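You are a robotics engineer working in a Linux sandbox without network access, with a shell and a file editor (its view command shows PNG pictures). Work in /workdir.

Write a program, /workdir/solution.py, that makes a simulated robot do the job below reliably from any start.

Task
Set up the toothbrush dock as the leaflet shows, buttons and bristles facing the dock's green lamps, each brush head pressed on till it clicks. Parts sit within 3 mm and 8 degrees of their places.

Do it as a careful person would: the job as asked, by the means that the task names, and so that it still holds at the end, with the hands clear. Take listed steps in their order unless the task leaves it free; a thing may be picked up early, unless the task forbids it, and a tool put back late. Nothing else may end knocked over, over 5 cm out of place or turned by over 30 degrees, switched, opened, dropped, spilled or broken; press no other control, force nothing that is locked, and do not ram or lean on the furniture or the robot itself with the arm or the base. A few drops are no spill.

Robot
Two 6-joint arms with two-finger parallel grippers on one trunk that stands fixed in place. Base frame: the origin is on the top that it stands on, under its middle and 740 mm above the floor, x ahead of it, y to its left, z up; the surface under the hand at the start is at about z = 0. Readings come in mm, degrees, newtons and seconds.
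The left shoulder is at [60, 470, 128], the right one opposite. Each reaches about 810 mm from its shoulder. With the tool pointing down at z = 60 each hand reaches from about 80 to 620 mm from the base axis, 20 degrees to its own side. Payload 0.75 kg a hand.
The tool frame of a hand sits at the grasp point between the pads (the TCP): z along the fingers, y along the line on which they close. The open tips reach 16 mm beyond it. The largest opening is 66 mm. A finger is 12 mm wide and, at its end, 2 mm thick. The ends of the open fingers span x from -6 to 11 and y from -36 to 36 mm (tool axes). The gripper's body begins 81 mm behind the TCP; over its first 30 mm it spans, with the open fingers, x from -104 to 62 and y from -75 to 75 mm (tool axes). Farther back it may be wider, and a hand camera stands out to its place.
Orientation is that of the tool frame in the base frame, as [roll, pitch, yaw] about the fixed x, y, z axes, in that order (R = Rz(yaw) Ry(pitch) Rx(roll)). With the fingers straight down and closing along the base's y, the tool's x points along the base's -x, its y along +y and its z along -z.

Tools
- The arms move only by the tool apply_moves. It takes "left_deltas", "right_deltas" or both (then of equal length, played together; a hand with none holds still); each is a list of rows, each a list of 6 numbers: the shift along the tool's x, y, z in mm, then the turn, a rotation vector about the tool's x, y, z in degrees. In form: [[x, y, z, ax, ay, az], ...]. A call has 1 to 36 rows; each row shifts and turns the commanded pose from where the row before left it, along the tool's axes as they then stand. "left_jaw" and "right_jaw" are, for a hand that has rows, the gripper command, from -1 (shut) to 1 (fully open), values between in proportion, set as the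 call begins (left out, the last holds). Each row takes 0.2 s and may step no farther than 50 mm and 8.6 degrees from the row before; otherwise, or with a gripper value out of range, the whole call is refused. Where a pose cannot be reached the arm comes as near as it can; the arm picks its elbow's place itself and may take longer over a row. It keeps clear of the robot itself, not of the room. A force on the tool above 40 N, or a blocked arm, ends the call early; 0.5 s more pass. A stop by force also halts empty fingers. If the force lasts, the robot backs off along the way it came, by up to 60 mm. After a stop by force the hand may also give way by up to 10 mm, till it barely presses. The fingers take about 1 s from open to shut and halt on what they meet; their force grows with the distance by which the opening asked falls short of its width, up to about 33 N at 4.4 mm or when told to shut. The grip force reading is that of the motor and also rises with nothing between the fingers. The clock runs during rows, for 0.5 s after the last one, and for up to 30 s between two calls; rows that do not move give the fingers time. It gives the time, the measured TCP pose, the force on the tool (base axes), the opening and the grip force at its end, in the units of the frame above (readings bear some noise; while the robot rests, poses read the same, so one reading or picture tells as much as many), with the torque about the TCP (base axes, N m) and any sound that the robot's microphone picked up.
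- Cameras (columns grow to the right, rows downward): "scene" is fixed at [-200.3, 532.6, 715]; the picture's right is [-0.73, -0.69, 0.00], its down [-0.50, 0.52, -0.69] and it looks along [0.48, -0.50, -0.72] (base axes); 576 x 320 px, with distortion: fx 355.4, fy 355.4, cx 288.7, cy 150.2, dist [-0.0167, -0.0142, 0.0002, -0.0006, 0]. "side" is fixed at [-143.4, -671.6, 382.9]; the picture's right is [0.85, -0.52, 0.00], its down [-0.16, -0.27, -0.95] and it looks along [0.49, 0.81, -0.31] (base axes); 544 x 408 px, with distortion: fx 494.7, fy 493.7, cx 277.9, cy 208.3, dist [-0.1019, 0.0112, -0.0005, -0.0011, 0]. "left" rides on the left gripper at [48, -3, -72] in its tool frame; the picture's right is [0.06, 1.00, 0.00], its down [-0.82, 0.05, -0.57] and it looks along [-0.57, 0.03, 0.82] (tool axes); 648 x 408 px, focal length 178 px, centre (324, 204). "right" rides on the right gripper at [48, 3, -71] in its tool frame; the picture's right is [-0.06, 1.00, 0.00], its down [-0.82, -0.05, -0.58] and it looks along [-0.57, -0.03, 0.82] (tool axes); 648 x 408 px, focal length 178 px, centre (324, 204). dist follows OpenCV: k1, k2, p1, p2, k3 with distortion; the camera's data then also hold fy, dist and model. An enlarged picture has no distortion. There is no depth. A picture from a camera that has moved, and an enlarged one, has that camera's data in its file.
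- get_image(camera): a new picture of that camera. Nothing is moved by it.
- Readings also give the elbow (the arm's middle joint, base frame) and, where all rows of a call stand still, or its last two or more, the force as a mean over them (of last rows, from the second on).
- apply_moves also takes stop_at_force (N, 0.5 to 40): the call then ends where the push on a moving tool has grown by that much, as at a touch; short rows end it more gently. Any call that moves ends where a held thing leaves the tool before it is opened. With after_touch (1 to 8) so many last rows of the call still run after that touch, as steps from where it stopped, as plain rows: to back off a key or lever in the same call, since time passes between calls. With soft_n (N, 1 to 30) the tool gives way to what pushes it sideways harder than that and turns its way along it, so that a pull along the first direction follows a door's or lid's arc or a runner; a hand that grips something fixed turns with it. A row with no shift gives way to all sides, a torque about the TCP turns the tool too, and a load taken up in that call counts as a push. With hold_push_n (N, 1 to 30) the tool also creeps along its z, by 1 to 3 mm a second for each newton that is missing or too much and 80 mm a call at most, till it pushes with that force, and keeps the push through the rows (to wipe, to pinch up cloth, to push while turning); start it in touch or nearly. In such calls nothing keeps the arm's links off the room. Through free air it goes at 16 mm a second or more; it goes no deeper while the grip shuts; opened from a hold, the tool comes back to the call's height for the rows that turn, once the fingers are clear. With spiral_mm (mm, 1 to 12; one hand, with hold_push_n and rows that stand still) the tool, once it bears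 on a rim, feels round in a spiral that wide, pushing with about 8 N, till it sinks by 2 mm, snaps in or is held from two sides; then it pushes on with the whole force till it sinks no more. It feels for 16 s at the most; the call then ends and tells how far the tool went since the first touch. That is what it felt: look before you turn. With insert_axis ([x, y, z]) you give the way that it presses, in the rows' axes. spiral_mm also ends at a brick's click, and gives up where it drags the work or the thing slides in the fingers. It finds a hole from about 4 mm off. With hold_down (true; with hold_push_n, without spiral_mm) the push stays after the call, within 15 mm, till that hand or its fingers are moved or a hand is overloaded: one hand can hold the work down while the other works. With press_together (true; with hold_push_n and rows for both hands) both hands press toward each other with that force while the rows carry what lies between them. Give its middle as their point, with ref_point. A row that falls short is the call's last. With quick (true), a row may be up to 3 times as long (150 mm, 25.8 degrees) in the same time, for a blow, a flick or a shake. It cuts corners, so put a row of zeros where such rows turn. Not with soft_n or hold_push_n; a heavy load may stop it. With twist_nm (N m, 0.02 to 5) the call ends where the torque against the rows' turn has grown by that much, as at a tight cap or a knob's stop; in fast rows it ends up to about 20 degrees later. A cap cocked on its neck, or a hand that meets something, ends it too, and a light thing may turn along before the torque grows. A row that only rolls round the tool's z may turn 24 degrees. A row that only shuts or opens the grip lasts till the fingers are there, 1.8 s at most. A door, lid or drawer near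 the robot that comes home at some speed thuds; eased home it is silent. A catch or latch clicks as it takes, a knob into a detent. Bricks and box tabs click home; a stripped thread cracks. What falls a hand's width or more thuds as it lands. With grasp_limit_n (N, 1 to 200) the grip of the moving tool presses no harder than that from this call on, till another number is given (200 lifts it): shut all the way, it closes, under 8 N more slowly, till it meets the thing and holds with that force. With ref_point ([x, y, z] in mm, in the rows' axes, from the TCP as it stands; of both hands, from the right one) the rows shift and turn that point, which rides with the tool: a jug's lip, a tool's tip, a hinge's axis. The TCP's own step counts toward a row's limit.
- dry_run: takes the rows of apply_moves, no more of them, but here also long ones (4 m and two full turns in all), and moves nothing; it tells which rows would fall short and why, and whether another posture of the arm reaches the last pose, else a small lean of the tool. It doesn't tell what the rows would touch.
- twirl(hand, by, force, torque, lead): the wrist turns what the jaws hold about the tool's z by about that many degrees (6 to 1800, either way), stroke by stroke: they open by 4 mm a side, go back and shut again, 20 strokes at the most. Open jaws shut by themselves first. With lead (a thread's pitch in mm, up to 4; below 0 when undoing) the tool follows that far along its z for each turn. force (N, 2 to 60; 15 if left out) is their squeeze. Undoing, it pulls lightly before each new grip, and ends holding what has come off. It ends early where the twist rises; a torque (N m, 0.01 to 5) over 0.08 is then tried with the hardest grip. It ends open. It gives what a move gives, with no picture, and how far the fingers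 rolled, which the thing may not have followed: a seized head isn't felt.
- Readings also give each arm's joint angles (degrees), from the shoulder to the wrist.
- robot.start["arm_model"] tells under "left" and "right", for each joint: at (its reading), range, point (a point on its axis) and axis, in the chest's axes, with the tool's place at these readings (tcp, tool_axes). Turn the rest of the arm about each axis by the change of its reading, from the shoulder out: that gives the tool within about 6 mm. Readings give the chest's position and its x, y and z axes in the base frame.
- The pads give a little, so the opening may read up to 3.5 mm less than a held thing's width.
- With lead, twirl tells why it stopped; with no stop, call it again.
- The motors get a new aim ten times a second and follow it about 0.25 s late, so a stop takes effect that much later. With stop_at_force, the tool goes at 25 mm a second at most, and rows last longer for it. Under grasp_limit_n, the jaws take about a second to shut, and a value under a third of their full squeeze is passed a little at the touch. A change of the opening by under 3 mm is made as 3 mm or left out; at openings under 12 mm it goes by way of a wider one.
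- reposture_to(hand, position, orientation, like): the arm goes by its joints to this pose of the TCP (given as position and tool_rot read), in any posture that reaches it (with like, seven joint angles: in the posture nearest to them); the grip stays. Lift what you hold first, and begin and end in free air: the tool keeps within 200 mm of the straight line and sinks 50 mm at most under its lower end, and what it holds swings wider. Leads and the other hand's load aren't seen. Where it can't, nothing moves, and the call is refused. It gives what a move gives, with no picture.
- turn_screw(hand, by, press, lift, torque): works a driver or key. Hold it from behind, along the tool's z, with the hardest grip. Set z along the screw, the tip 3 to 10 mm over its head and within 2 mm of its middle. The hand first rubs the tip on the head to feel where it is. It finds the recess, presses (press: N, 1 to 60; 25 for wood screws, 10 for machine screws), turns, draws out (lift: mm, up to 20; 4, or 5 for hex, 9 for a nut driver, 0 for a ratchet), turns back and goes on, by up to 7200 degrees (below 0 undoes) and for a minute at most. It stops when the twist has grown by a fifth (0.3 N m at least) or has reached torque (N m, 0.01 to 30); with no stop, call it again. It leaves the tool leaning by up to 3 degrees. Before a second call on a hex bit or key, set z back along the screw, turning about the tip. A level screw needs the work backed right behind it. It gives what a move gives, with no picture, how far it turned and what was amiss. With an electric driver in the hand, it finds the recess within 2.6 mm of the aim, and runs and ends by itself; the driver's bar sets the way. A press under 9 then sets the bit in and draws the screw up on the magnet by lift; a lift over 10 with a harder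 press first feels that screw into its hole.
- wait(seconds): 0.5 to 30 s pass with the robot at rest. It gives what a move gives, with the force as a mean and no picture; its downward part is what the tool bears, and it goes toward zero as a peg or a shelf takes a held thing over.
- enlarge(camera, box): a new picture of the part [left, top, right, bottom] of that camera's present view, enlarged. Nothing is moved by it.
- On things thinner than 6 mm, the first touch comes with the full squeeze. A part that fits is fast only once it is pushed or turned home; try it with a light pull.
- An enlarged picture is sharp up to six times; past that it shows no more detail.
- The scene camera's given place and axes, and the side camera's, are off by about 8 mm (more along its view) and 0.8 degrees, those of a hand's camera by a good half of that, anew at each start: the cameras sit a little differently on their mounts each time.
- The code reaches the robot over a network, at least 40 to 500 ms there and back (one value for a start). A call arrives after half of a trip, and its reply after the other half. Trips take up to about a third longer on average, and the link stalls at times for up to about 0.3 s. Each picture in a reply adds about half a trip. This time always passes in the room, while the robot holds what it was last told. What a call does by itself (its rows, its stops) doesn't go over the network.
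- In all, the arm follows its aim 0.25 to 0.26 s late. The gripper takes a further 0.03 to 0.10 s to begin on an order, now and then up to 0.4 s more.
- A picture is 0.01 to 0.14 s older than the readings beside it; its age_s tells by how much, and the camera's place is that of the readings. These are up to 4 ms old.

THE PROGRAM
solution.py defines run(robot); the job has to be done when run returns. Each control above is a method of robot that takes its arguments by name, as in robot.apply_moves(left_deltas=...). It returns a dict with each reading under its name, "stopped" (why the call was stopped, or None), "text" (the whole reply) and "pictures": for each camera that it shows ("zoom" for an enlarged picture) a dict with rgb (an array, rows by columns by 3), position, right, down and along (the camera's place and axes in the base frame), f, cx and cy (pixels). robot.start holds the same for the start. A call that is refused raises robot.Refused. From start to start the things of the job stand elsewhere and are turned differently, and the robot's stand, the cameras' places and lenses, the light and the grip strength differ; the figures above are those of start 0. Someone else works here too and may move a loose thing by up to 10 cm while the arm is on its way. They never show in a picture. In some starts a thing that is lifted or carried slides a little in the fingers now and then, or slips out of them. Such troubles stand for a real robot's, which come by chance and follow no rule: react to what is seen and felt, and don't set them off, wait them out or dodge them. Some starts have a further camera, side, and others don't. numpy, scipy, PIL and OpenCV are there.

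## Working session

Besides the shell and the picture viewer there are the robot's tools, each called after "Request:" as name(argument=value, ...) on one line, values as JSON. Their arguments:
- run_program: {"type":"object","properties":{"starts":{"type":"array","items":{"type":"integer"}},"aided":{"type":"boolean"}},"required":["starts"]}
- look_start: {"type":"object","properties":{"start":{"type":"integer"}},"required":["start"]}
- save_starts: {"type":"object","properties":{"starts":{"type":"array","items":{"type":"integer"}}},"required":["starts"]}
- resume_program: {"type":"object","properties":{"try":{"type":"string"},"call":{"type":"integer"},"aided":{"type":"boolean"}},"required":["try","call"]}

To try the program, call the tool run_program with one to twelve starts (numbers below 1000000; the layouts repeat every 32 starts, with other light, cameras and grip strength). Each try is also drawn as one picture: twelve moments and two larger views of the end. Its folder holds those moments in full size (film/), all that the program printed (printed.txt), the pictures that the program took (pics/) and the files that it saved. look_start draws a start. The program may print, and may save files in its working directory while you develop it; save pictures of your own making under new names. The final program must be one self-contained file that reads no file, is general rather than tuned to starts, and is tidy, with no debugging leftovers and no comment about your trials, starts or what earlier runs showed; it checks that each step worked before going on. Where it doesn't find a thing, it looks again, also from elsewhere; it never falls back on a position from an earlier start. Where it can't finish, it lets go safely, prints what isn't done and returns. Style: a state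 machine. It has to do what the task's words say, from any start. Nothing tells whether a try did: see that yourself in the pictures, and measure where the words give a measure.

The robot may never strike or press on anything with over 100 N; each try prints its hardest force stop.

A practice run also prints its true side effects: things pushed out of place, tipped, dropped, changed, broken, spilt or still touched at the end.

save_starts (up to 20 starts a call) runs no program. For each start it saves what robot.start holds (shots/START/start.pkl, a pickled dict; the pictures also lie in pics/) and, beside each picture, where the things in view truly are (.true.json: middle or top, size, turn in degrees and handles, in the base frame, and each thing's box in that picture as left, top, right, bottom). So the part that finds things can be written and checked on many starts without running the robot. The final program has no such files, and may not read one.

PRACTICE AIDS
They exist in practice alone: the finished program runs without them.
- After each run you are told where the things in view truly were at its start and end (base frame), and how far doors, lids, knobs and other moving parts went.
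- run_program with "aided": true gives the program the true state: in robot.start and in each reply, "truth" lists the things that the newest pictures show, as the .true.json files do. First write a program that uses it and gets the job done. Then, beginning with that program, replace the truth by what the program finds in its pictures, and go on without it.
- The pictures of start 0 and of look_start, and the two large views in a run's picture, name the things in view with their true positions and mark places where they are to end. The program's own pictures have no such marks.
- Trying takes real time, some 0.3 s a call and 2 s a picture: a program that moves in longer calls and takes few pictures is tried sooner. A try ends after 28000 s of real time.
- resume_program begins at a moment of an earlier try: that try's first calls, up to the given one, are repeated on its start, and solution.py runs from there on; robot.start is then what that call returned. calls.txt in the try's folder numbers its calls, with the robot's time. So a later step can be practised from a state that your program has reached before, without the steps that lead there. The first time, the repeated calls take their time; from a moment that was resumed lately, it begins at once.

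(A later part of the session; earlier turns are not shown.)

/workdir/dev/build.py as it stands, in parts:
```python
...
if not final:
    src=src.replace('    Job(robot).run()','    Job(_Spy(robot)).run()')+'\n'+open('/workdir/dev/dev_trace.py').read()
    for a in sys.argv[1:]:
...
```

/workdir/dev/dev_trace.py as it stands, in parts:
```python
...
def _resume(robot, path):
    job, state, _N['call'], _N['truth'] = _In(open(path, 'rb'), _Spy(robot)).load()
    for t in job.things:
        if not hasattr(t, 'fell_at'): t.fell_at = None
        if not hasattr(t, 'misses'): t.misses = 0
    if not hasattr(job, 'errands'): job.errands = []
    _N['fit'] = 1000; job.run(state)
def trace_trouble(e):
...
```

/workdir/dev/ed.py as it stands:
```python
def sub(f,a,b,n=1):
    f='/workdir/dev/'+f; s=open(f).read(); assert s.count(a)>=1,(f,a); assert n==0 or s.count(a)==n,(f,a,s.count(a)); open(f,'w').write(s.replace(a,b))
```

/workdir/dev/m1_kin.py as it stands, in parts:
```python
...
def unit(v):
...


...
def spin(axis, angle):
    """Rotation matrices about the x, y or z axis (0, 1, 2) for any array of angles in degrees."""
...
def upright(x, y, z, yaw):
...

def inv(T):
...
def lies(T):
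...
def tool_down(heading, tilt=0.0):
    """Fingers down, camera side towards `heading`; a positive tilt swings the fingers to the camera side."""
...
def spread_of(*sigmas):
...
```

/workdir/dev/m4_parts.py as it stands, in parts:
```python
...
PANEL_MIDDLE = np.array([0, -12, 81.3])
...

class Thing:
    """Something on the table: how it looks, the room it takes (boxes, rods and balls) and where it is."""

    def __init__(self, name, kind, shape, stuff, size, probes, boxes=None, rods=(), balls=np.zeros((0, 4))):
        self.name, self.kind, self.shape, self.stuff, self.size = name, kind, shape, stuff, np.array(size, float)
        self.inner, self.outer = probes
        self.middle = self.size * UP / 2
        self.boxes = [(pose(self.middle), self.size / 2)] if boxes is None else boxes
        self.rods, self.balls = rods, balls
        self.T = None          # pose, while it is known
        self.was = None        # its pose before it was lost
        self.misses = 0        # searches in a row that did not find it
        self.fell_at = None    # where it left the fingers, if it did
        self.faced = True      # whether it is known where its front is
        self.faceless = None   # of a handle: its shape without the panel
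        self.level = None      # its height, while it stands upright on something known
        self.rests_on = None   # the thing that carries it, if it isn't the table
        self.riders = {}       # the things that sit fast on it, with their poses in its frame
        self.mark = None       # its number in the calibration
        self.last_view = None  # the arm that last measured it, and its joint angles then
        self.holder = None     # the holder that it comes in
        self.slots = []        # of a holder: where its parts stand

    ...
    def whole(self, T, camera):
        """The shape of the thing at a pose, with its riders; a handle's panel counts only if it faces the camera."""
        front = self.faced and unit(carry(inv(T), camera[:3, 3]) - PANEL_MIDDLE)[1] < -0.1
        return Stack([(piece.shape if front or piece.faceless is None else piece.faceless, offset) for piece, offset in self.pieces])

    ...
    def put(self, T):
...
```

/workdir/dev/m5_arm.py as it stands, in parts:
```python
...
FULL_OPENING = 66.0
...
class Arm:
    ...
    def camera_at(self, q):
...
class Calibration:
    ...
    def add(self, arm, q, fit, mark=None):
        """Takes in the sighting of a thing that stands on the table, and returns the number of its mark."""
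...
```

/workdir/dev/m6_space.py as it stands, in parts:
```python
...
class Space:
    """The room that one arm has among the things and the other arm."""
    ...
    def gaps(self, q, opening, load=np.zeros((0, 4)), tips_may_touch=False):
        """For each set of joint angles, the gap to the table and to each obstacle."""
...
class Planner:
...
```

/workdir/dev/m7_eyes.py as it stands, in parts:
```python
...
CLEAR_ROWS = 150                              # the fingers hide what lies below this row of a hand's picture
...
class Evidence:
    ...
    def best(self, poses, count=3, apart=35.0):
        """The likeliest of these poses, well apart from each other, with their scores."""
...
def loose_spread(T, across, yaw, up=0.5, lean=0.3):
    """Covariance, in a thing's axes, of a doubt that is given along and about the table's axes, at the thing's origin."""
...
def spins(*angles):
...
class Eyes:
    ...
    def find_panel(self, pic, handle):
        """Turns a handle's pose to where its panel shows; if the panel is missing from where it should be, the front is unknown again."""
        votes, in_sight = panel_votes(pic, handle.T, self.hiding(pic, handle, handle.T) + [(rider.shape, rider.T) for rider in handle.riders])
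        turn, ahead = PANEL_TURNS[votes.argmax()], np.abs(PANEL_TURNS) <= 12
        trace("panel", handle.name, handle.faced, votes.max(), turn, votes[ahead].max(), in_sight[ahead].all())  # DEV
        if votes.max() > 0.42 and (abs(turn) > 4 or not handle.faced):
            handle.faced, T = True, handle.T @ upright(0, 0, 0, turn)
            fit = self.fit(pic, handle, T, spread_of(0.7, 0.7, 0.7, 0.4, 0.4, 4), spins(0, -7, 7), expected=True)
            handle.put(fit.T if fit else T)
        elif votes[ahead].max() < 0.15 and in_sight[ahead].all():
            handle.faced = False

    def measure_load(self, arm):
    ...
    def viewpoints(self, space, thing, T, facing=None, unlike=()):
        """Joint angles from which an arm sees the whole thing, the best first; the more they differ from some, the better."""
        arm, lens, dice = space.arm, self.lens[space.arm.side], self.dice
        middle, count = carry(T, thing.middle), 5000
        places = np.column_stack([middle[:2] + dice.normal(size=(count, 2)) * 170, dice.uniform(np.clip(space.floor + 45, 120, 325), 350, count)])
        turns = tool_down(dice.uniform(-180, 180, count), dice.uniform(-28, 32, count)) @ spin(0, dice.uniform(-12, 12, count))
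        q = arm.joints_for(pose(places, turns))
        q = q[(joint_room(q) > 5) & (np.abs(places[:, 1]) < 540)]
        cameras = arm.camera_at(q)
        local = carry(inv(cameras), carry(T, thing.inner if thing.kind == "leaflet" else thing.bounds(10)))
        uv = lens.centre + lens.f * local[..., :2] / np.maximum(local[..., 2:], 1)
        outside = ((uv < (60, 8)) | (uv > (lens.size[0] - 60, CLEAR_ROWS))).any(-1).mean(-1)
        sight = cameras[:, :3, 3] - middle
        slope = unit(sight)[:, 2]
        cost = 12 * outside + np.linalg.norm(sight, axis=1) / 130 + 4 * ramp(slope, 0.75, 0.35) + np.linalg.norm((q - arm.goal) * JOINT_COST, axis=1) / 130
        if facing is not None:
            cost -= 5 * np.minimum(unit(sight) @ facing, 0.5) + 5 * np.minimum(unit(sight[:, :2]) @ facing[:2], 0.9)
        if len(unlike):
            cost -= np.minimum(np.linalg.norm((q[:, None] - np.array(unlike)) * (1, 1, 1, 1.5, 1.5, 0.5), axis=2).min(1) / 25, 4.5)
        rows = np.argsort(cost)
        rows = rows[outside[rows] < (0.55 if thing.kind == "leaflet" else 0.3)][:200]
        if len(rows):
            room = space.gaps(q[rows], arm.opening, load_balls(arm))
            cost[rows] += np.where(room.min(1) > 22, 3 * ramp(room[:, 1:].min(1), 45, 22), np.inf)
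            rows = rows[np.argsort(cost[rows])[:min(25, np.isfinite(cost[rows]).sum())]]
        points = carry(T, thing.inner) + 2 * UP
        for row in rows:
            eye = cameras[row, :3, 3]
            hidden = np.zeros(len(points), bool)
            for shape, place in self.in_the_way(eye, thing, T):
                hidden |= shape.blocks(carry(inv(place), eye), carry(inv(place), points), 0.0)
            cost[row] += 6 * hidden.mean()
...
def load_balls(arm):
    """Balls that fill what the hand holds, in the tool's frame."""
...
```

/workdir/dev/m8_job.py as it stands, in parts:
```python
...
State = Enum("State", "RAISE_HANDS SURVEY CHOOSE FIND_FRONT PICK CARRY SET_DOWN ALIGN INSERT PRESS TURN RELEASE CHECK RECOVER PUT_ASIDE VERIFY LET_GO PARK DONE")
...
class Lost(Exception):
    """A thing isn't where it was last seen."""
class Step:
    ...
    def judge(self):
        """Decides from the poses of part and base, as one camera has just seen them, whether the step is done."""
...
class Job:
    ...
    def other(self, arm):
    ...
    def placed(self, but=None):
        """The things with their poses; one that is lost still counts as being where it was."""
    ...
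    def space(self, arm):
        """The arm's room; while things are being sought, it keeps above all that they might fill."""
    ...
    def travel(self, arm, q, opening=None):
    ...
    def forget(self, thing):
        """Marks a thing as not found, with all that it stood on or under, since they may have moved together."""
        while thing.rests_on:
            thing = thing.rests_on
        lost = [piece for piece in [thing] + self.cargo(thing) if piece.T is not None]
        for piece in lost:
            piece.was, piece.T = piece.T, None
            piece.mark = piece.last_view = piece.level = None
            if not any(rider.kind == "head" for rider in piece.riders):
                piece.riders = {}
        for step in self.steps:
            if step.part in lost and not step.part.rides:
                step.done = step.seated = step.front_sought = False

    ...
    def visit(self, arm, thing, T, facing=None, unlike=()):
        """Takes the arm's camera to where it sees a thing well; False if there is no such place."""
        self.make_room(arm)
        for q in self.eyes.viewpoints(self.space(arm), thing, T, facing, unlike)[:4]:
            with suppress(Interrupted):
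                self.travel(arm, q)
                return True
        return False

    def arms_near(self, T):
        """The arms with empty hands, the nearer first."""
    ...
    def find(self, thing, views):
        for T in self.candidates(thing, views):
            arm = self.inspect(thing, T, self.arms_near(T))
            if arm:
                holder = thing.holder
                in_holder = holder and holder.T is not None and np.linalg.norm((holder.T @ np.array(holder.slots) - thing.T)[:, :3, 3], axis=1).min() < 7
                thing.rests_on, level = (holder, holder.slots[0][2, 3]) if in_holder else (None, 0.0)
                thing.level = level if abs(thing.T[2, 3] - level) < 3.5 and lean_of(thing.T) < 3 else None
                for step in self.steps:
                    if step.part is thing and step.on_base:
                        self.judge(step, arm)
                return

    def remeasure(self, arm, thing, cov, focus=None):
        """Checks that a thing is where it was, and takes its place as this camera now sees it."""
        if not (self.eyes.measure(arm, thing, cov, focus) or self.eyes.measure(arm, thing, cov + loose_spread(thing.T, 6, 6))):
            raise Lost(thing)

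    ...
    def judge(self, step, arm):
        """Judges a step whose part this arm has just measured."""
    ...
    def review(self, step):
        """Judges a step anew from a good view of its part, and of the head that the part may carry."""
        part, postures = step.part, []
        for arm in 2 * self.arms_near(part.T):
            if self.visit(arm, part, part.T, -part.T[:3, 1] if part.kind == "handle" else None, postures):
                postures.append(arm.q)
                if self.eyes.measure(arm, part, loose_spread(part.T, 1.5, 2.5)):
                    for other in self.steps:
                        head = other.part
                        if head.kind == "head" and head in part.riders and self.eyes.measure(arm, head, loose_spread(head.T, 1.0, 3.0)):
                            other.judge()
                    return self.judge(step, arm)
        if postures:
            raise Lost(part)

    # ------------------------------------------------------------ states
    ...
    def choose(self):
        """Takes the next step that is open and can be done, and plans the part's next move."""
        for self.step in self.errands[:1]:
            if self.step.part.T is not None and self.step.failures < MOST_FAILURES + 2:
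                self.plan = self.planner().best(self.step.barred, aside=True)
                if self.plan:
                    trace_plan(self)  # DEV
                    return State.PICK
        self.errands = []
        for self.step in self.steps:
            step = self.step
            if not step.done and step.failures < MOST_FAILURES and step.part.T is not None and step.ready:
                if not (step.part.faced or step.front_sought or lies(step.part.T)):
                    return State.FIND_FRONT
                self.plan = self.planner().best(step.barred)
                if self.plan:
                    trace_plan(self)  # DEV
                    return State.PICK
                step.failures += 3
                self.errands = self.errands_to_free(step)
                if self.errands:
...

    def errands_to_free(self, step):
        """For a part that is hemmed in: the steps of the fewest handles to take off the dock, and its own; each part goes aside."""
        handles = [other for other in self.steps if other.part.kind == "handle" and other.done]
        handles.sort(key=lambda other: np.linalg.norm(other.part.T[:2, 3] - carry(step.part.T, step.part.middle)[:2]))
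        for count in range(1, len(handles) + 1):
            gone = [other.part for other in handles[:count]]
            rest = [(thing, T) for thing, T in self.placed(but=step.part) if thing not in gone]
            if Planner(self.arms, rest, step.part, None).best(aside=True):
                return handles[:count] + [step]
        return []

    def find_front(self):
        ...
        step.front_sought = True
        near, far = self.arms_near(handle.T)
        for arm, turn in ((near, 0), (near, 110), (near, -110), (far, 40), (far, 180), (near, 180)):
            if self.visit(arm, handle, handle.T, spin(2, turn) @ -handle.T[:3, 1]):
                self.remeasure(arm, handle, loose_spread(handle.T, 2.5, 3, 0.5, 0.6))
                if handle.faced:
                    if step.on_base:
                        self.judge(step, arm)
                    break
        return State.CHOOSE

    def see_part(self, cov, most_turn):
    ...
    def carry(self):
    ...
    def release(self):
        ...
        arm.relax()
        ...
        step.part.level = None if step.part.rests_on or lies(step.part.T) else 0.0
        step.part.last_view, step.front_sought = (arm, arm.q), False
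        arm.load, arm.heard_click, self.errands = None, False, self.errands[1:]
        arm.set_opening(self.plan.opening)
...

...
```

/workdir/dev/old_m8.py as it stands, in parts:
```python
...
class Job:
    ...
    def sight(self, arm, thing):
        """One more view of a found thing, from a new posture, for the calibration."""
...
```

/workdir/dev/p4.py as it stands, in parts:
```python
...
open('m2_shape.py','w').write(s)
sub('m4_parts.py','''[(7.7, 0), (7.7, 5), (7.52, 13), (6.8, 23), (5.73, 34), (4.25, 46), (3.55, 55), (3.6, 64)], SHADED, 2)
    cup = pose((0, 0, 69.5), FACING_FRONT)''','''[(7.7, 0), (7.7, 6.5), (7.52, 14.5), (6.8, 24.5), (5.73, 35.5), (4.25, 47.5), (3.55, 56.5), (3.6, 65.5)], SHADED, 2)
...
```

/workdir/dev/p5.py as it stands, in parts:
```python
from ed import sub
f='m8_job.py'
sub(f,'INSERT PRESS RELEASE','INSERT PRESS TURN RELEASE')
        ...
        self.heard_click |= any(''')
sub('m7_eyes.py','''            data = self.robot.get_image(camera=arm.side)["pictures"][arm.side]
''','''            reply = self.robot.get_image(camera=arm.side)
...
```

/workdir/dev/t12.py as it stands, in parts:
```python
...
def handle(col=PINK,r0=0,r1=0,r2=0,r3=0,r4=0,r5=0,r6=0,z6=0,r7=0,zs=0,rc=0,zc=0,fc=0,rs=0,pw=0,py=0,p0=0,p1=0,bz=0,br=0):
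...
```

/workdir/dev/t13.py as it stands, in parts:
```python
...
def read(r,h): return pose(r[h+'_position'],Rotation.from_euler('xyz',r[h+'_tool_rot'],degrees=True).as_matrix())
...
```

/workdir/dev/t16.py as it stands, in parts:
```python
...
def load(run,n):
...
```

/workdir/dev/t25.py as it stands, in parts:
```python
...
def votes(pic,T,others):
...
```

```bash
cd /workdir/dev && cat > /tmp/x.py <<'EOF'
from ed import sub
sub('m4_parts.py','''        self.faceless = None   # of a handle''','''        self.sighted = False   # of a handle: whether its panel was seen squarely since it last moved
        self.faceless = None   # of a handle''')
sub('m4_parts.py','''        front = self.faced and unit(carry(inv(T), camera[:3, 3]) - PANEL_MIDDLE)[1] < -0.1
''','''        front = self.faced and panel_faces(T, camera)
''')
sub('m4_parts.py','''class Thing:
''','''def panel_faces(T, camera):
    """Whether the panel of a handle at this pose faces a camera squarely enough for its edges to tell the handle's turn."""
    return unit(carry(inv(T), camera[:3, 3]) - PANEL_MIDDLE)[1] < -0.17


class Thing:
''')
sub('m7_eyes.py','''        if votes.max() > 0.42 and (abs(turn) > 4 or not handle.faced):
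            handle.faced, T = True, handle.T @ upright(0, 0, 0, turn)
            fit = self.fit(pic, handle, T, spread_of(0.7, 0.7, 0.7, 0.4, 0.4, 4), spins(0, -7, 7), expected=True)
            handle.put(fit.T if fit else T)
        elif votes[ahead].max() < 0.15 and in_sight[ahead].all():
            handle.faced = False
''','''        T = handle.T @ upright(0, 0, 0, turn)
        squarely = votes.max() > 0.42 and panel_faces(T, pic.camera)
        if votes.max() > 0.42 and not handle.faced or squarely and (abs(turn) > 4 or not handle.sighted):
            handle.faced, handle.sighted = True, squarely
            fit = self.fit(pic, handle, T, spread_of(0.7, 0.7, 0.7, 0.4, 0.4, 4), spins(0, -7, 7), expected=True)
            handle.put(fit.T if fit else T)
        elif votes[ahead].max() < 0.15 and in_sight[ahead].all() and panel_faces(handle.T, pic.camera):
            handle.faced = handle.sighted = False
''')
sub('m8_job.py','''            piece.mark = piece.last_view = piece.level = None
''','''            piece.mark = piece.last_view = piece.level = None
            piece.sighted = False
''')
sub('m8_job.py','''                    return self.judge(step, arm)
        if postures:
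            raise Lost(part)
''','''                    self.judge(step, arm)
                    seen = True
                    if part.kind != "handle" or part.sighted:
                        break
        if postures and not seen:
            raise Lost(part)
''')
sub('m8_job.py','''        part, postures = step.part, []
        for arm in 2 * self.arms_near(part.T):''','''        part, postures, seen = step.part, [], False
        part.sighted = False
        for arm in 2 * self.arms_near(part.T):''')
sub('m8_job.py','''                if not (step.part.faced or step.front_sought or lies(step.part.T)):''','''                if step.part.kind == "handle" and not (step.part.sighted or step.front_sought or lies(step.part.T)):''')
sub('m8_job.py','''        near, far = self.arms_near(handle.T)
        for arm, turn in ((near, 0), (near, 110), (near, -110), (far, 40), (far, 180), (near, 180)):
            if self.visit(arm, handle, handle.T, spin(2, turn) @ -handle.T[:3, 1]):
                self.remeasure(arm, handle, loose_spread(handle.T, 2.5, 3, 0.5, 0.6))
                if handle.faced:
                    if step.on_base:
                        self.judge(step, arm)
                    break
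        return State.CHOOSE
''','''        (near, far), from_front = self.arms_near(handle.T), set()
        for arm, turn in ((near, 0), (near, 110), (near, -110), (far, 40), (far, 180), (near, 180)):
            if handle.sighted or handle.faced and arm in from_front:
                continue
            if handle.faced:
                from_front.add(arm)
            if self.visit(arm, handle, handle.T, spin(2, 0 if handle.faced else turn) @ -handle.T[:3, 1]):
                self.remeasure(arm, handle, loose_spread(handle.T, 2.5, 3, 0.5, 0.6))
                if handle.faced and step.on_base:
                    self.judge(step, arm)
        return State.CHOOSE
''')
sub('m8_job.py','''        step.part.last_view, step.front_sought = (arm, arm.q), False
''','''        step.part.last_view, step.part.sighted, step.front_sought = (arm, arm.q), False, False
''')
sub('m8_job.py','''            self.judge(step, arm)
        step.failures += 0 if''','''            self.judge(step, arm)
        if step.seated and step.part.kind == "handle" and not step.part.sighted:
            step.front_sought = True
            self.review(step)
        step.failures += 0 if''')
sub('m8_job.py','''        """For a part that is hemmed in: the steps of the fewest handles to take off the dock, and its own; each part goes aside."""
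        handles = [other for other in self.steps if other.part.kind == "handle" and other.done]
        handles.sort(key=lambda other: np.linalg.norm(other.part.T[:2, 3] - carry(step.part.T, step.part.middle)[:2]))
        for count in range(1, len(handles) + 1):
            gone = [other.part for other in handles[:count]]
            rest = [(thing, T) for thing, T in self.placed(but=step.part) if thing not in gone]
            if Planner(self.arms, rest, step.part, None).best(aside=True):
                return handles[:count] + [step]
        return []
''','''        """For a part that is hemmed in: the steps of the fewest seated handles or loose heads in its way, and its own; each part goes aside."""
        tall = [other for other in self.steps if other is not step and other.part.T is not None and other.part.kind == ("handle" if other.done else "head")]
        tall.sort(key=lambda other: np.linalg.norm(other.part.T[:2, 3] - carry(step.part.T, step.part.middle)[:2]))
        for count in range(1, min(len(tall), 3) + 1):
            gone = [other.part for other in tall[:count]]
            rest = [(thing, T) for thing, T in self.placed(but=step.part) if thing not in gone]
            if Planner(self.arms, rest, step.part, None).best(aside=True):
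                return tall[:count] + [step]
        return []
''')
sub('dev_trace.py',"""        if not hasattr(t, 'misses'): t.misses = 0
""","""        if not hasattr(t, 'misses'): t.misses = 0
        if not hasattr(t, 'sighted'): t.sighted = False
""")
EOF
PYTHONPATH=. python3 /tmp/x.py; python3 build.py; grep -n "STATE VERIFY" /workdir/runs/032_start{16,24,21}/log.txt | head; cat > t52.py <<'EOF'
from t16 import *
globals().update({k:v for k,v in vars(S).items() if not k.startswith('__')})
import re,time
for d in sorted(glob.glob('/workdir/runs/03[02]_*')):
    m=re.search(r'\[(\d+) t\d+\] STATE VERIFY',open(d+'/log.txt').read())
    if not m: continue
    try: job=load(d[-11:],int(m.group(1)))
    except Exception as e: print(d,'old'); continue
    out=[]
    for a in job.arms:
        if not hasattr(a,'mount_readings'): a.mount_readings=[np.zeros(6)]
    for s in job.steps:
        h=s.part
        if h.kind=='handle' and h.T is not None:
            f=[]
            for arm in job.arms_near(h.T):
                q=job.eyes.viewpoints(Space(arm,None,job.placed()),h,h.T,-h.T[:3,1])
                f.append(round(float(-unit(carry(inv(h.T),arm.camera_at(q[0])[:3,3])-PANEL_MIDDLE)[1]),2) if len(q) else None)
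            out.append(f)
    print(d[-11:],out)
EOF
python3 t52.py
```

```text
2497 lines
/workdir/runs/032_start16/log.txt:1563:[592 t982] STATE VERIFY  real 904 cpu 63
/workdir/runs/032_start24/log.txt:1014:[526 t989] STATE VERIFY  real 898 cpu 54
/workdir/runs/032_start24/log.txt:1164:[595 t1114] STATE VERIFY  real 1009 cpu 64
/workdir/runs/032_start24/log.txt:1305:[663 t1254] STATE VERIFY  real 1141 cpu 74
/workdir/runs/032_start21/log.txt:1117:[573 t1031] STATE VERIFY  real 958 cpu 65
/workdir/runs/032_start21/log.txt:1230:[625 t1124] STATE VERIFY  real 1062 cpu 72
030_start10 [[0.02, None], [0.08, -0.37], [0.05, None]]
030_start11 [[0.14, 0.15], [0.05, 0.16], [0.08, -0.02]]
030_start12 [[0.03, -0.0], [-0.08, -0.15], [-0.05, 0.09]]
030_start14 [[0.32, -0.27], [0.31, -0.12], [0.41, None]]
030_start15 [[0.95, None], [0.08, 0.45], [0.19, 0.41]]
030_start16 [[0.08, -0.3], [-0.03, -0.06], [0.07, None]]
030_start18 [[0.01, 0.22], [0.15, 0.1], [0.19, 0.18]]
030_start19 [[0.17, 0.38], [0.06, 0.24], [0.09, 0.33]]
032_start15 [[0.18, 0.16], [0.16, 0.38], [0.24, 0.5]]
032_start16 [[0.07, -0.3], [-0.03, -0.06], [0.08, None]]
032_start20 [[0.19, None], [0.28, None], [0.04, None]]
032_start21 [[0.24, -0.29], [0.3, -0.27], [0.31, -0.23]]
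032_start23 [[-0.0, 0.27], [0.02, 0.11], [0.4, 0.06]]
032_start24 [[0.12, -0.39], [0.36, -0.2], [0.39, -0.07]]
032_start25 [[0.36, 0.32], [0.38, 0.56], [0.32, 0.42]]
032_start26 [[0.25, -0.43], [0.5, -0.6], [0.25, -0.63]]
```

```bash
cd /workdir/dev && grep -n "CLEAR_ROWS\|^PANEL\|^FLANKS" m*.py | cut -c1-220; cat > /tmp/x.py <<'EOF'
from ed import sub
sub('m7_eyes.py','''        places = np.column_stack([middle[:2] + dice.normal(size=(count, 2)) * 170,''','''        places = np.column_stack([middle[:2] + dice.normal(size=(count, 2)) * 170 + (0 if facing is None else 70 * facing[:2]),''')
sub('m7_eyes.py','''            cost -= 5 * np.minimum(unit(sight) @ facing, 0.5) + 5 * np.minimum(unit(sight[:, :2]) @ facing[:2], 0.9)
''','''            cost -= 25 * np.minimum(unit(sight) @ facing, 0.36) + 3 * np.minimum(unit(sight[:, :2]) @ facing[:2], 0.9)
''')
EOF
cp m7_eyes.py /tmp/m7_before.py; PYTHONPATH=. python3 /tmp/x.py; python3 build.py; python3 t52.py
```

```text
m4_parts.py:8:PANEL_MIDDLE = np.array([0, -12, 81.3])
m7_eyes.py:6:CLEAR_ROWS = 150                              # the fingers hide what lies below this row of a hand's picture
m7_eyes.py:7:PANEL, FLANKS = (np.array([(side * x, y, z) for side in (-1, 1) for z in (58, 66, 74, 82, 90, 108)]) for x, y in ((3.5, -14.6), (8.8, -10.8)))
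m7_eyes.py:8:PANEL_TURNS = np.arange(-180.0, 180.0, 3.0)
m7_eyes.py:355:        outside = ((uv < (60, 8)) | (uv > (lens.size[0] - 60, CLEAR_ROWS))).any(-1).mean(-1)
2497 lines
030_start10 [[0.08, None], [0.07, -0.46], [0.1, None]]
030_start11 [[0.36, -0.31], [0.3, 0.13], [0.3, -0.49]]
030_start12 [[0.08, -0.06], [0.04, -0.32], [0.11, None]]
030_start14 [[0.35, None], [0.32, -0.04], [0.37, None]]
030_start15 [[0.95, None], [0.14, 0.16], [0.12, 0.58]]
030_start16 [[-0.05, -0.15], [0.21, 0.21], [0.11, -0.26]]
030_start18 [[0.28, 0.13], [0.18, -0.06], [0.25, 0.28]]
030_start19 [[0.08, 0.42], [0.17, 0.43], [0.07, 0.33]]
032_start15 [[0.11, 0.53], [0.16, 0.41], [0.06, 0.35]]
032_start16 [[-0.06, -0.15], [-0.19, -0.19], [0.11, -0.27]]
032_start20 [[0.29, 0.44], [0.33, None], [0.14, 0.37]]
032_start21 [[0.35, -0.35], [0.51, -0.29], [0.34, -0.35]]
032_start23 [[-0.05, 0.41], [-0.04, 0.41], [0.27, 0.14]]
032_start24 [[0.33, -0.29], [0.36, None], [0.34, -0.26]]
032_start25 [[0.38, 0.33], [0.3, 0.31], [0.36, 0.47]]
032_start26 [[0.29, None], [0.47, -0.63], [0.32, -0.66]]
```

```bash
cd /workdir/dev && cat > /tmp/x.py <<'EOF'
from ed import sub
sub('m7_eyes.py','''        turns = tool_down(dice.uniform(-180, 180, count), dice.uniform(-28, 32, count)) @ spin(0, dice.uniform(-12, 12, count))
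''','''        turns = tool_down(dice.uniform(-180, 180, count), dice.uniform(-28, 32, count)) @ spin(0, dice.uniform(-12, 12, count))
        if facing is not None:
            x, y = (places[::2] - middle).T[:2]
            turns[::2] = tool_down(np.degrees(np.arctan2(y, x)), dice.uniform(-35, 45, len(x)))
''')
sub('m7_eyes.py','''        outside = ((uv < (60, 8)) | (uv > (lens.size[0] - 60, CLEAR_ROWS))).any(-1).mean(-1)
''','''        between_fingers = (np.abs(uv[..., 0] - lens.centre[0]) < 45) & (uv[..., 1] > 8) & (uv[..., 1] < 340) & (facing is not None)
        outside = (((uv < (60, 8)) | (uv > (lens.size[0] - 60, CLEAR_ROWS))).any(-1) & ~between_fingers).mean(-1)
''')
sub('m7_eyes.py','''            room = space.gaps(q[rows], arm.opening, load_balls(arm))
''','''            room = space.gaps(q[rows], FULL_OPENING)
''')
sub('m8_job.py','''                self.travel(arm, q)
                return True''','''                self.travel(arm, q, FULL_OPENING)
                return True''')
EOF
PYTHONPATH=. python3 /tmp/x.py; python3 build.py; python3 t52.py; grep -n "def viewpoints" -A12 m7_eyes.py | head -5
```

```text
2501 lines
030_start10 [[0.2, -0.27], [0.14, -0.17], [0.33, -0.25]]
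030_start11 [[0.54, 0.19], [0.3, 0.2], [0.59, 0.19]]
030_start12 [[0.12, 0.1], [0.08, -0.04], [0.14, -0.24]]
030_start14 [[0.55, 0.16], [0.64, 0.1], [0.6, 0.11]]
030_start15 [[0.9, 0.5], [0.42, 0.52], [0.42, 0.48]]
030_start16 [[0.22, -0.26], [0.17, 0.2], [0.3, -0.14]]
030_start18 [[0.37, 0.12], [0.35, 0.05], [0.33, 0.16]]
030_start19 [[0.33, 0.56], [0.24, 0.48], [0.28, 0.6]]
032_start15 [[0.4, 0.6], [0.46, 0.62], [0.5, 0.63]]
032_start16 [[0.2, -0.25], [0.17, 0.16], [-0.01, -0.15]]
032_start20 [[0.53, 0.69], [0.53, 0.64], [0.51, 0.68]]
032_start21 [[0.54, -0.29], [0.44, -0.23], [0.51, -0.05]]
032_start23 [[0.21, 0.46], [0.31, 0.36], [0.37, 0.19]]
032_start24 [[0.54, -0.22], [0.6, -0.19], [0.35, -0.13]]
032_start25 [[0.35, 0.5], [0.57, 0.55], [0.38, 0.34]]
032_start26 [[0.56, -0.46], [0.47, -0.45], [0.5, -0.38]]
344:    def viewpoints(self, space, thing, T, facing=None, unlike=()):
345-        """Joint angles from which an arm sees the whole thing, the best first; the more they differ from some, the better."""
346-        arm, lens, dice = space.arm, self.lens[space.arm.side], self.dice
347-        middle, count = carry(T, thing.middle), 5000
348-        places = np.column_stack([middle[:2] + dice.normal(size=(count, 2)) * 170 + (0 if facing is None else 70 * facing[:2]), dice.uniform(np.clip(space.floor + 45, 120, 325), 350, count)])
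```

Request:
run_program(starts=[21,25,22,27,28,29,30,31], aided=true)

```text
start 21: the program ran to its end; ended at 983 s after 566 calls; force stops 0; side effects: none; picture: runs/034_start21/film.png
truly, at the start (base frame, mm): toothbrush dock middle [292.0, 87.0, 21.0], turned -179.0 degrees; drip tray middle [73.0, 240.0, 8.0], turned -28.0 degrees; pink toothbrush handle middle [284.0, 279.0, 93.0], turned -110.0 degrees; yellow name ring middle [107.0, 8.0, 5.0], turned -6.0 degrees; black toothbrush handle middle [357.0, 387.0, 93.0], turned -146.0 degrees; green name ring middle [135.0, 70.0, 5.0], turned -31.0 degrees; teal toothbrush handle middle [321.0, 333.0, 93.0], turned -116.0 degrees; orange name ring middle [170.0, -95.0, 5.0], turned -150.0 degrees; brush head middle [334.0, -47.0, 50.0], turned -85.0 degrees; brush head middle [339.0, -101.0, 50.0], turned -85.0 degrees; brush head middle [343.0, -156.0, 50.0], turned -85.0 degrees; peg board middle [341.0, -101.0, 14.0], turned -85.0 degrees; leaflet middle [514.0, 100.0, 133.0], turned -90.0 degrees; handle block middle [321.0, 333.0, 12.0], turned -124.0 degrees
truly, at the end (base frame, mm): toothbrush dock middle [292.0, 87.0, 21.0], turned -179.0 degrees; drip tray middle [293.0, 82.0, 32.0], turned 1.0 degrees; pink toothbrush handle middle [352.0, 84.0, 116.0], turned -178.0 degrees; yellow name ring middle [351.0, 84.0, 173.0], turned 62.0 degrees; black toothbrush handle middle [292.0, 83.0, 116.0], turned -177.0 degrees; green name ring middle [292.0, 83.0, 173.0], turned 13.0 degrees; teal toothbrush handle middle [232.0, 81.0, 116.0], turned 174.0 degrees; orange name ring middle [232.0, 81.0, 173.0], turned -156.0 degrees; brush head middle [352.0, 86.0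, 215.0], turned -177.0 degrees; brush head middle [231.0, 83.0, 215.0], turned -170.0 degrees; brush head middle [292.0, 85.0, 215.0], turned -177.0 degrees; handle block middle [319.0, 334.0, 12.0], turned -124.0 degrees
The dock is set up.

start 25: the program ran to its end; ended at 804 s after 512 calls; force stops 0; side effects: none; picture: runs/034_start25/film.png
truly, at the start (base frame, mm): toothbrush dock middle [166.0, 84.0, 21.0], turned 75.0 degrees; drip tray middle [-10.0, 246.0, 8.0], turned 109.0 degrees; pink toothbrush handle middle [340.0, 302.0, 93.0], turned -46.0 degrees; yellow name ring middle [71.0, -90.0, 5.0], turned -170.0 degrees; black toothbrush handle middle [276.0, 415.0, 93.0], turned -82.0 degrees; green name ring middle [409.0, -209.0, 5.0], turned -96.0 degrees; teal toothbrush handle middle [308.0, 358.0, 93.0], turned -52.0 degrees; orange name ring middle [295.0, -23.0, 5.0], turned 167.0 degrees; brush head middle [154.0, -102.0, 50.0], turned -72.0 degrees; brush head middle [171.0, -154.0, 50.0], turned -72.0 degrees; brush head middle [188.0, -207.0, 50.0], turned -72.0 degrees; handle block middle [308.0, 358.0, 12.0], turned -60.0 degrees; leaflet middle [550.0, 158.0, 133.0], turned -90.0 degrees; peg board middle [173.0, -154.0, 14.0], turned -72.0 degrees
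truly, at the end (base frame, mm): toothbrush dock middle [166.0, 84.0, 21.0], turned 75.0 degrees; drip tray middle [162.0, 84.0, 32.0], turned 75.0 degrees; pink toothbrush handle middle [146.0, 27.0, 116.0], turned 74.0 degrees; yellow name ring middle [145.0, 27.0, 173.0], turned 174.0 degrees; black toothbrush handle middle [162.0, 85.0, 116.0], turned 74.0 degrees; green name ring middle [162.0, 85.0, 173.0], turned 47.0 degrees; teal toothbrush handle middle [178.0, 143.0, 116.0], turned 75.0 degrees; orange name ring middle [178.0, 143.0, 173.0], turned -140.0 degrees; brush head middle [147.0, 27.0, 215.0], turned 75.0 degrees; brush head middle [180.0, 142.0, 215.0], turned 75.0 degrees; brush head middle [164.0, 85.0, 215.0], turned 74.0 degrees; handle block middle [307.0, 359.0, 12.0], turned -60.0 degrees; peg board middle [173.0, -157.0, 14.0], turned -72.0 degrees
The dock is set up.

start 22: the program ran to its end; ended at 774 s after 467 calls; force stops 0; side effects: none; picture: runs/034_start22/film.png
truly, at the start (base frame, mm): toothbrush dock middle [125.0, 156.0, 21.0], turned -179.0 degrees; drip tray middle [276.0, 421.0, 8.0], turned -123.0 degrees; pink toothbrush handle middle [422.0, 147.0, 93.0], turned -63.0 degrees; yellow name ring middle [442.0, -100.0, 5.0], turned 170.0 degrees; black toothbrush handle middle [392.0, 273.0, 93.0], turned -99.0 degrees; green name ring middle [130.0, -5.0, 5.0], turned -154.0 degrees; teal toothbrush handle middle [407.0, 210.0, 93.0], turned -69.0 degrees; orange name ring middle [440.0, 11.0, 5.0], turned 99.0 degrees; brush head middle [298.0, -93.0, 50.0], turned -113.0 degrees; brush head middle [277.0, -143.0, 50.0], turned -113.0 degrees; brush head middle [256.0, -194.0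, 50.0], turned -113.0 degrees; peg board middle [278.0, -144.0, 14.0], turned -113.0 degrees; handle block middle [407.0, 210.0, 12.0], turned -77.0 degrees; leaflet middle [607.0, 88.0, 133.0], turned -96.0 degrees
truly, at the end (base frame, mm): toothbrush dock middle [125.0, 156.0, 21.0], turned -179.0 degrees; drip tray middle [126.0, 152.0, 32.0], turned 1.0 degrees; pink toothbrush handle middle [186.0, 153.0, 116.0], turned -179.0 degrees; yellow name ring middle [186.0, 152.0, 173.0], turned 12.0 degrees; black toothbrush handle middle [125.0, 151.0, 116.0], turned -177.0 degrees; green name ring middle [125.0, 152.0, 173.0], turned -101.0 degrees; teal toothbrush handle middle [66.0, 150.0, 116.0], turned -178.0 degrees; orange name ring middle [66.0, 149.0, 173.0], turned 29.0 degrees; brush head middle [66.0, 152.0, 215.0], turned -178.0 degrees; brush head middle [125.0, 153.0, 215.0], turned -178.0 degrees; brush head middle [186.0, 155.0, 215.0], turned -178.0 degrees; handle block middle [406.0, 211.0, 12.0], turned -77.0 degrees; peg board middle [277.0, -145.0, 14.0], turned -112.0 degrees
The dock is set up.

start 27: the program ran to its end; ended at 948 s after 594 calls; force stops 0; side effects: none; picture: runs/034_start27/film.png
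truly, at the start (base frame, mm): toothbrush dock middle [237.0, 59.0, 21.0], turned -173.0 degrees; drip tray middle [154.0, 220.0, 8.0], turned -155.0 degrees; pink toothbrush handle middle [363.0, 348.0, 93.0], turned -79.0 degrees; yellow name ring middle [-28.0, -248.0, 5.0], turned 176.0 degrees; black toothbrush handle middle [371.0, 478.0, 93.0], turned -115.0 degrees; green name ring middle [217.0, -250.0, 5.0], turned 50.0 degrees; teal toothbrush handle middle [367.0, 413.0, 93.0], turned -85.0 degrees; orange name ring middle [263.0, -273.0, 5.0], turned 102.0 degrees; brush head middle [315.0, -76.0, 50.0], turned -96.0 degrees; brush head middle [309.0, -130.0, 50.0], turned -96.0 degrees; brush head middle [303.0, -185.0, 50.0], turned -96.0 degrees; handle block middle [367.0, 413.0, 12.0], turned -93.0 degrees; leaflet middle [498.0, 39.0, 133.0], turned -82.0 degrees; peg board middle [311.0, -130.0, 14.0], turned -96.0 degrees
truly, at the end (base frame, mm): toothbrush dock middle [237.0, 59.0, 21.0], turned -173.0 degrees; drip tray middle [239.0, 53.0, 32.0], turned -173.0 degrees; pink toothbrush handle middle [297.0, 61.0, 116.0], turned -170.0 degrees; yellow name ring middle [297.0, 61.0, 173.0], turned 134.0 degrees; black toothbrush handle middle [238.0, 53.0, 116.0], turned -172.0 degrees; green name ring middle [237.0, 54.0, 173.0], turned -142.0 degrees; teal toothbrush handle middle [178.0, 46.0, 116.0], turned -172.0 degrees; orange name ring middle [178.0, 46.0, 173.0], turned -178.0 degrees; brush head middle [178.0, 48.0, 215.0], turned -170.0 degrees; brush head middle [297.0, 63.0, 215.0], turned -170.0 degrees; brush head middle [237.0, 55.0, 215.0], turned -170.0 degrees; handle block middle [365.0, 413.0, 12.0], turned -93.0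 degrees
The dock is set up.

start 28: the program ran to its end; ended at 726 s after 478 calls; force stops 0; side effects: none; picture: runs/034_start28/film.png
truly, at the start (base frame, mm): toothbrush dock middle [272.0, 106.0, 21.0], turned 67.0 degrees; drip tray middle [296.0, 397.0, 8.0], turned 47.0 degrees; pink toothbrush handle middle [491.0, 178.0, 93.0], turned -66.0 degrees; yellow name ring middle [486.0, -82.0, 5.0], turned -111.0 degrees; black toothbrush handle middle [470.0, 306.0, 93.0], turned -102.0 degrees; green name ring middle [433.0, 109.0, 5.0], turned 173.0 degrees; teal toothbrush handle middle [481.0, 242.0, 93.0], turned -72.0 degrees; orange name ring middle [103.0, -61.0, 5.0], turned 123.0 degrees; brush head middle [298.0, -106.0, 50.0], turned -77.0 degrees; brush head middle [310.0, -160.0, 50.0], turned -77.0 degrees; brush head middle [323.0, -213.0, 50.0], turned -77.0 degrees; peg board middle [312.0, -159.0, 14.0], turned -77.0 degrees; handle block middle [481.0, 242.0, 12.0], turned -80.0 degrees; leaflet middle [660.0, 38.0, 133.0], turned -87.0 degrees
truly, at the end (base frame, mm): toothbrush dock middle [272.0, 106.0, 21.0], turned 67.0 degrees; drip tray middle [267.0, 107.0, 32.0], turned 67.0 degrees; pink toothbrush handle middle [243.0, 53.0, 116.0], turned 68.0 degrees; yellow name ring middle [243.0, 52.0, 173.0], turned -94.0 degrees; black toothbrush handle middle [268.0, 108.0, 116.0], turned 68.0 degrees; green name ring middle [268.0, 108.0, 173.0], turned 162.0 degrees; teal toothbrush handle middle [291.0, 163.0, 116.0], turned 66.0 degrees; orange name ring middle [291.0, 164.0, 173.0], turned 108.0 degrees; brush head middle [245.0, 52.0, 215.0], turned 67.0 degrees; brush head middle [293.0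, 162.0, 215.0], turned 67.0 degrees; brush head middle [270.0, 107.0, 215.0], turned 69.0 degrees; peg board middle [310.0, -164.0, 14.0], turned -77.0 degrees; handle block middle [480.0, 242.0, 12.0], turned -80.0 degrees
The dock is set up.

start 29: the program ran to its end; ended at 918 s after 540 calls; force stops 0; side effects: none; picture: runs/034_start29/film.png
truly, at the start (base frame, mm): toothbrush dock middle [342.0, 126.0, 21.0], turned -65.0 degrees; drip tray middle [152.0, 44.0, 8.0], turned 126.0 degrees; pink toothbrush handle middle [248.0, 364.0, 93.0], turned -104.0 degrees; yellow name ring middle [397.0, -150.0, 5.0], turned 53.0 degrees; black toothbrush handle middle [309.0, 479.0, 93.0], turned -140.0 degrees; green name ring middle [316.0, -37.0, 5.0], turned -114.0 degrees; teal toothbrush handle middle [278.0, 421.0, 93.0], turned -110.0 degrees; orange name ring middle [150.0, -179.0, 5.0], turned -131.0 degrees; brush head middle [267.0, -133.0, 50.0], turned -81.0 degrees; brush head middle [275.0, -188.0, 50.0], turned -81.0 degrees; brush head middle [284.0, -242.0, 50.0], turned -81.0 degrees; handle block middle [278.0, 421.0, 12.0], turned -118.0 degrees; peg board middle [277.0, -188.0, 14.0], turned -81.0 degrees; leaflet middle [559.0, 123.0, 133.0], turned -86.0 degrees
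truly, at the end (base frame, mm): toothbrush dock middle [342.0, 126.0, 21.0], turned -65.0 degrees; drip tray middle [346.0, 128.0, 32.0], turned 116.0 degrees; pink toothbrush handle middle [321.0, 183.0, 116.0], turned -64.0 degrees; yellow name ring middle [321.0, 183.0, 173.0], turned 78.0 degrees; black toothbrush handle middle [346.0, 129.0, 116.0], turned -64.0 degrees; green name ring middle [346.0, 129.0, 173.0], turned -108.0 degrees; teal toothbrush handle middle [371.0, 74.0, 116.0], turned -64.0 degrees; orange name ring middle [372.0, 75.0, 173.0], turned -154.0 degrees; brush head middle [370.0, 73.0, 215.0], turned -64.0 degrees; brush head middle [319.0, 182.0, 215.0], turned -65.0 degrees; brush head middle [344.0, 128.0, 215.0], turned -64.0 degrees; handle block middle [275.0, 423.0, 12.0], turned -119.0 degrees; peg board middle [275.0, -189.0, 14.0], turned -82.0 degrees
The dock is set up.

start 30: the program ran to its end; ended at 890 s after 491 calls; force stops 0; side effects: none; picture: runs/034_start30/film.png
truly, at the start (base frame, mm): toothbrush dock middle [180.0, 195.0, 21.0], turned -63.0 degrees; drip tray middle [225.0, 448.0, 8.0], turned 79.0 degrees; pink toothbrush handle middle [502.0, 272.0, 93.0], turned -65.0 degrees; yellow name ring middle [315.0, -86.0, 5.0], turned 97.0 degrees; black toothbrush handle middle [476.0, 399.0, 93.0], turned -101.0 degrees; green name ring middle [248.0, -25.0, 5.0], turned -117.0 degrees; teal toothbrush handle middle [489.0, 336.0, 93.0], turned -71.0 degrees; orange name ring middle [588.0, -155.0, 5.0], turned -179.0 degrees; brush head middle [476.0, -33.0, 50.0], turned -115.0 degrees; brush head middle [452.0, -83.0, 50.0], turned -115.0 degrees; brush head middle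 [429.0, -133.0, 50.0], turned -115.0 degrees; handle block middle [489.0, 336.0, 12.0], turned -79.0 degrees; peg board middle [454.0, -84.0, 14.0], turned -115.0 degrees; leaflet middle [653.0, 132.0, 133.0], turned -91.0 degrees
truly, at the end (base frame, mm): toothbrush dock middle [180.0, 195.0, 21.0], turned -63.0 degrees; drip tray middle [186.0, 197.0, 32.0], turned -63.0 degrees; pink toothbrush handle middle [157.0, 251.0, 116.0], turned -63.0 degrees; yellow name ring middle [157.0, 251.0, 173.0], turned -57.0 degrees; black toothbrush handle middle [185.0, 197.0, 116.0], turned -63.0 degrees; green name ring middle [185.0, 198.0, 173.0], turned -130.0 degrees; teal toothbrush handle middle [212.0, 144.0, 116.0], turned -63.0 degrees; orange name ring middle [212.0, 144.0, 173.0], turned -163.0 degrees; brush head middle [211.0, 143.0, 215.0], turned -63.0 degrees; brush head middle [155.0, 249.0, 216.0], turned -63.0 degrees; brush head middle [183.0, 196.0, 216.0], turned -63.0 degrees; handle block middle [489.0, 336.0, 12.0], turned -79.0 degrees
The dock is set up.

start 31: the program ran to its end; ended at 815 s after 512 calls; force stops 0; side effects: none; picture: runs/034_start31/film.png
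truly, at the start (base frame, mm): toothbrush dock middle [342.0, 122.0, 21.0], turned 93.0 degrees; drip tray middle [183.0, 251.0, 8.0], turned 75.0 degrees; pink toothbrush handle middle [342.0, 294.0, 93.0], turned -103.0 degrees; yellow name ring middle [449.0, 140.0, 5.0], turned 163.0 degrees; black toothbrush handle middle [401.0, 410.0, 93.0], turned -139.0 degrees; green name ring middle [132.0, 130.0, 5.0], turned -18.0 degrees; teal toothbrush handle middle [371.0, 352.0, 93.0], turned -109.0 degrees; orange name ring middle [464.0, -161.0, 5.0], turned -124.0 degrees; brush head middle [269.0, -36.0, 50.0], turned -62.0 degrees; brush head middle [294.0, -84.0, 50.0], turned -62.0 degrees; brush head middle [320.0, -133.0, 50.0], turned -62.0 degrees; handle block middle [371.0, 352.0, 12.0], turned -117.0 degrees; leaflet middle [606.0, 153.0, 133.0], turned -94.0 degrees; peg board middle [296.0, -83.0, 14.0], turned -62.0 degrees
truly, at the end (base frame, mm): toothbrush dock middle [342.0, 122.0, 21.0], turned 93.0 degrees; drip tray middle [338.0, 121.0, 32.0], turned 93.0 degrees; pink toothbrush handle middle [340.0, 62.0, 116.0], turned 93.0 degrees; yellow name ring middle [340.0, 62.0, 173.0], turned 125.0 degrees; black toothbrush handle middle [337.0, 122.0, 116.0], turned 94.0 degrees; green name ring middle [337.0, 122.0, 173.0], turned 56.0 degrees; teal toothbrush handle middle [334.0, 182.0, 116.0], turned 94.0 degrees; orange name ring middle [334.0, 182.0, 173.0], turned -125.0 degrees; brush head middle [342.0, 62.0, 216.0], turned 91.0 degrees; brush head middle [336.0, 182.0, 216.0], turned 94.0 degrees; brush head middle [339.0, 122.0, 215.0], turned 96.0 degrees; handle block middle [370.0, 353.0, 12.0], turned -118.0 degrees
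The dock is set up.
```

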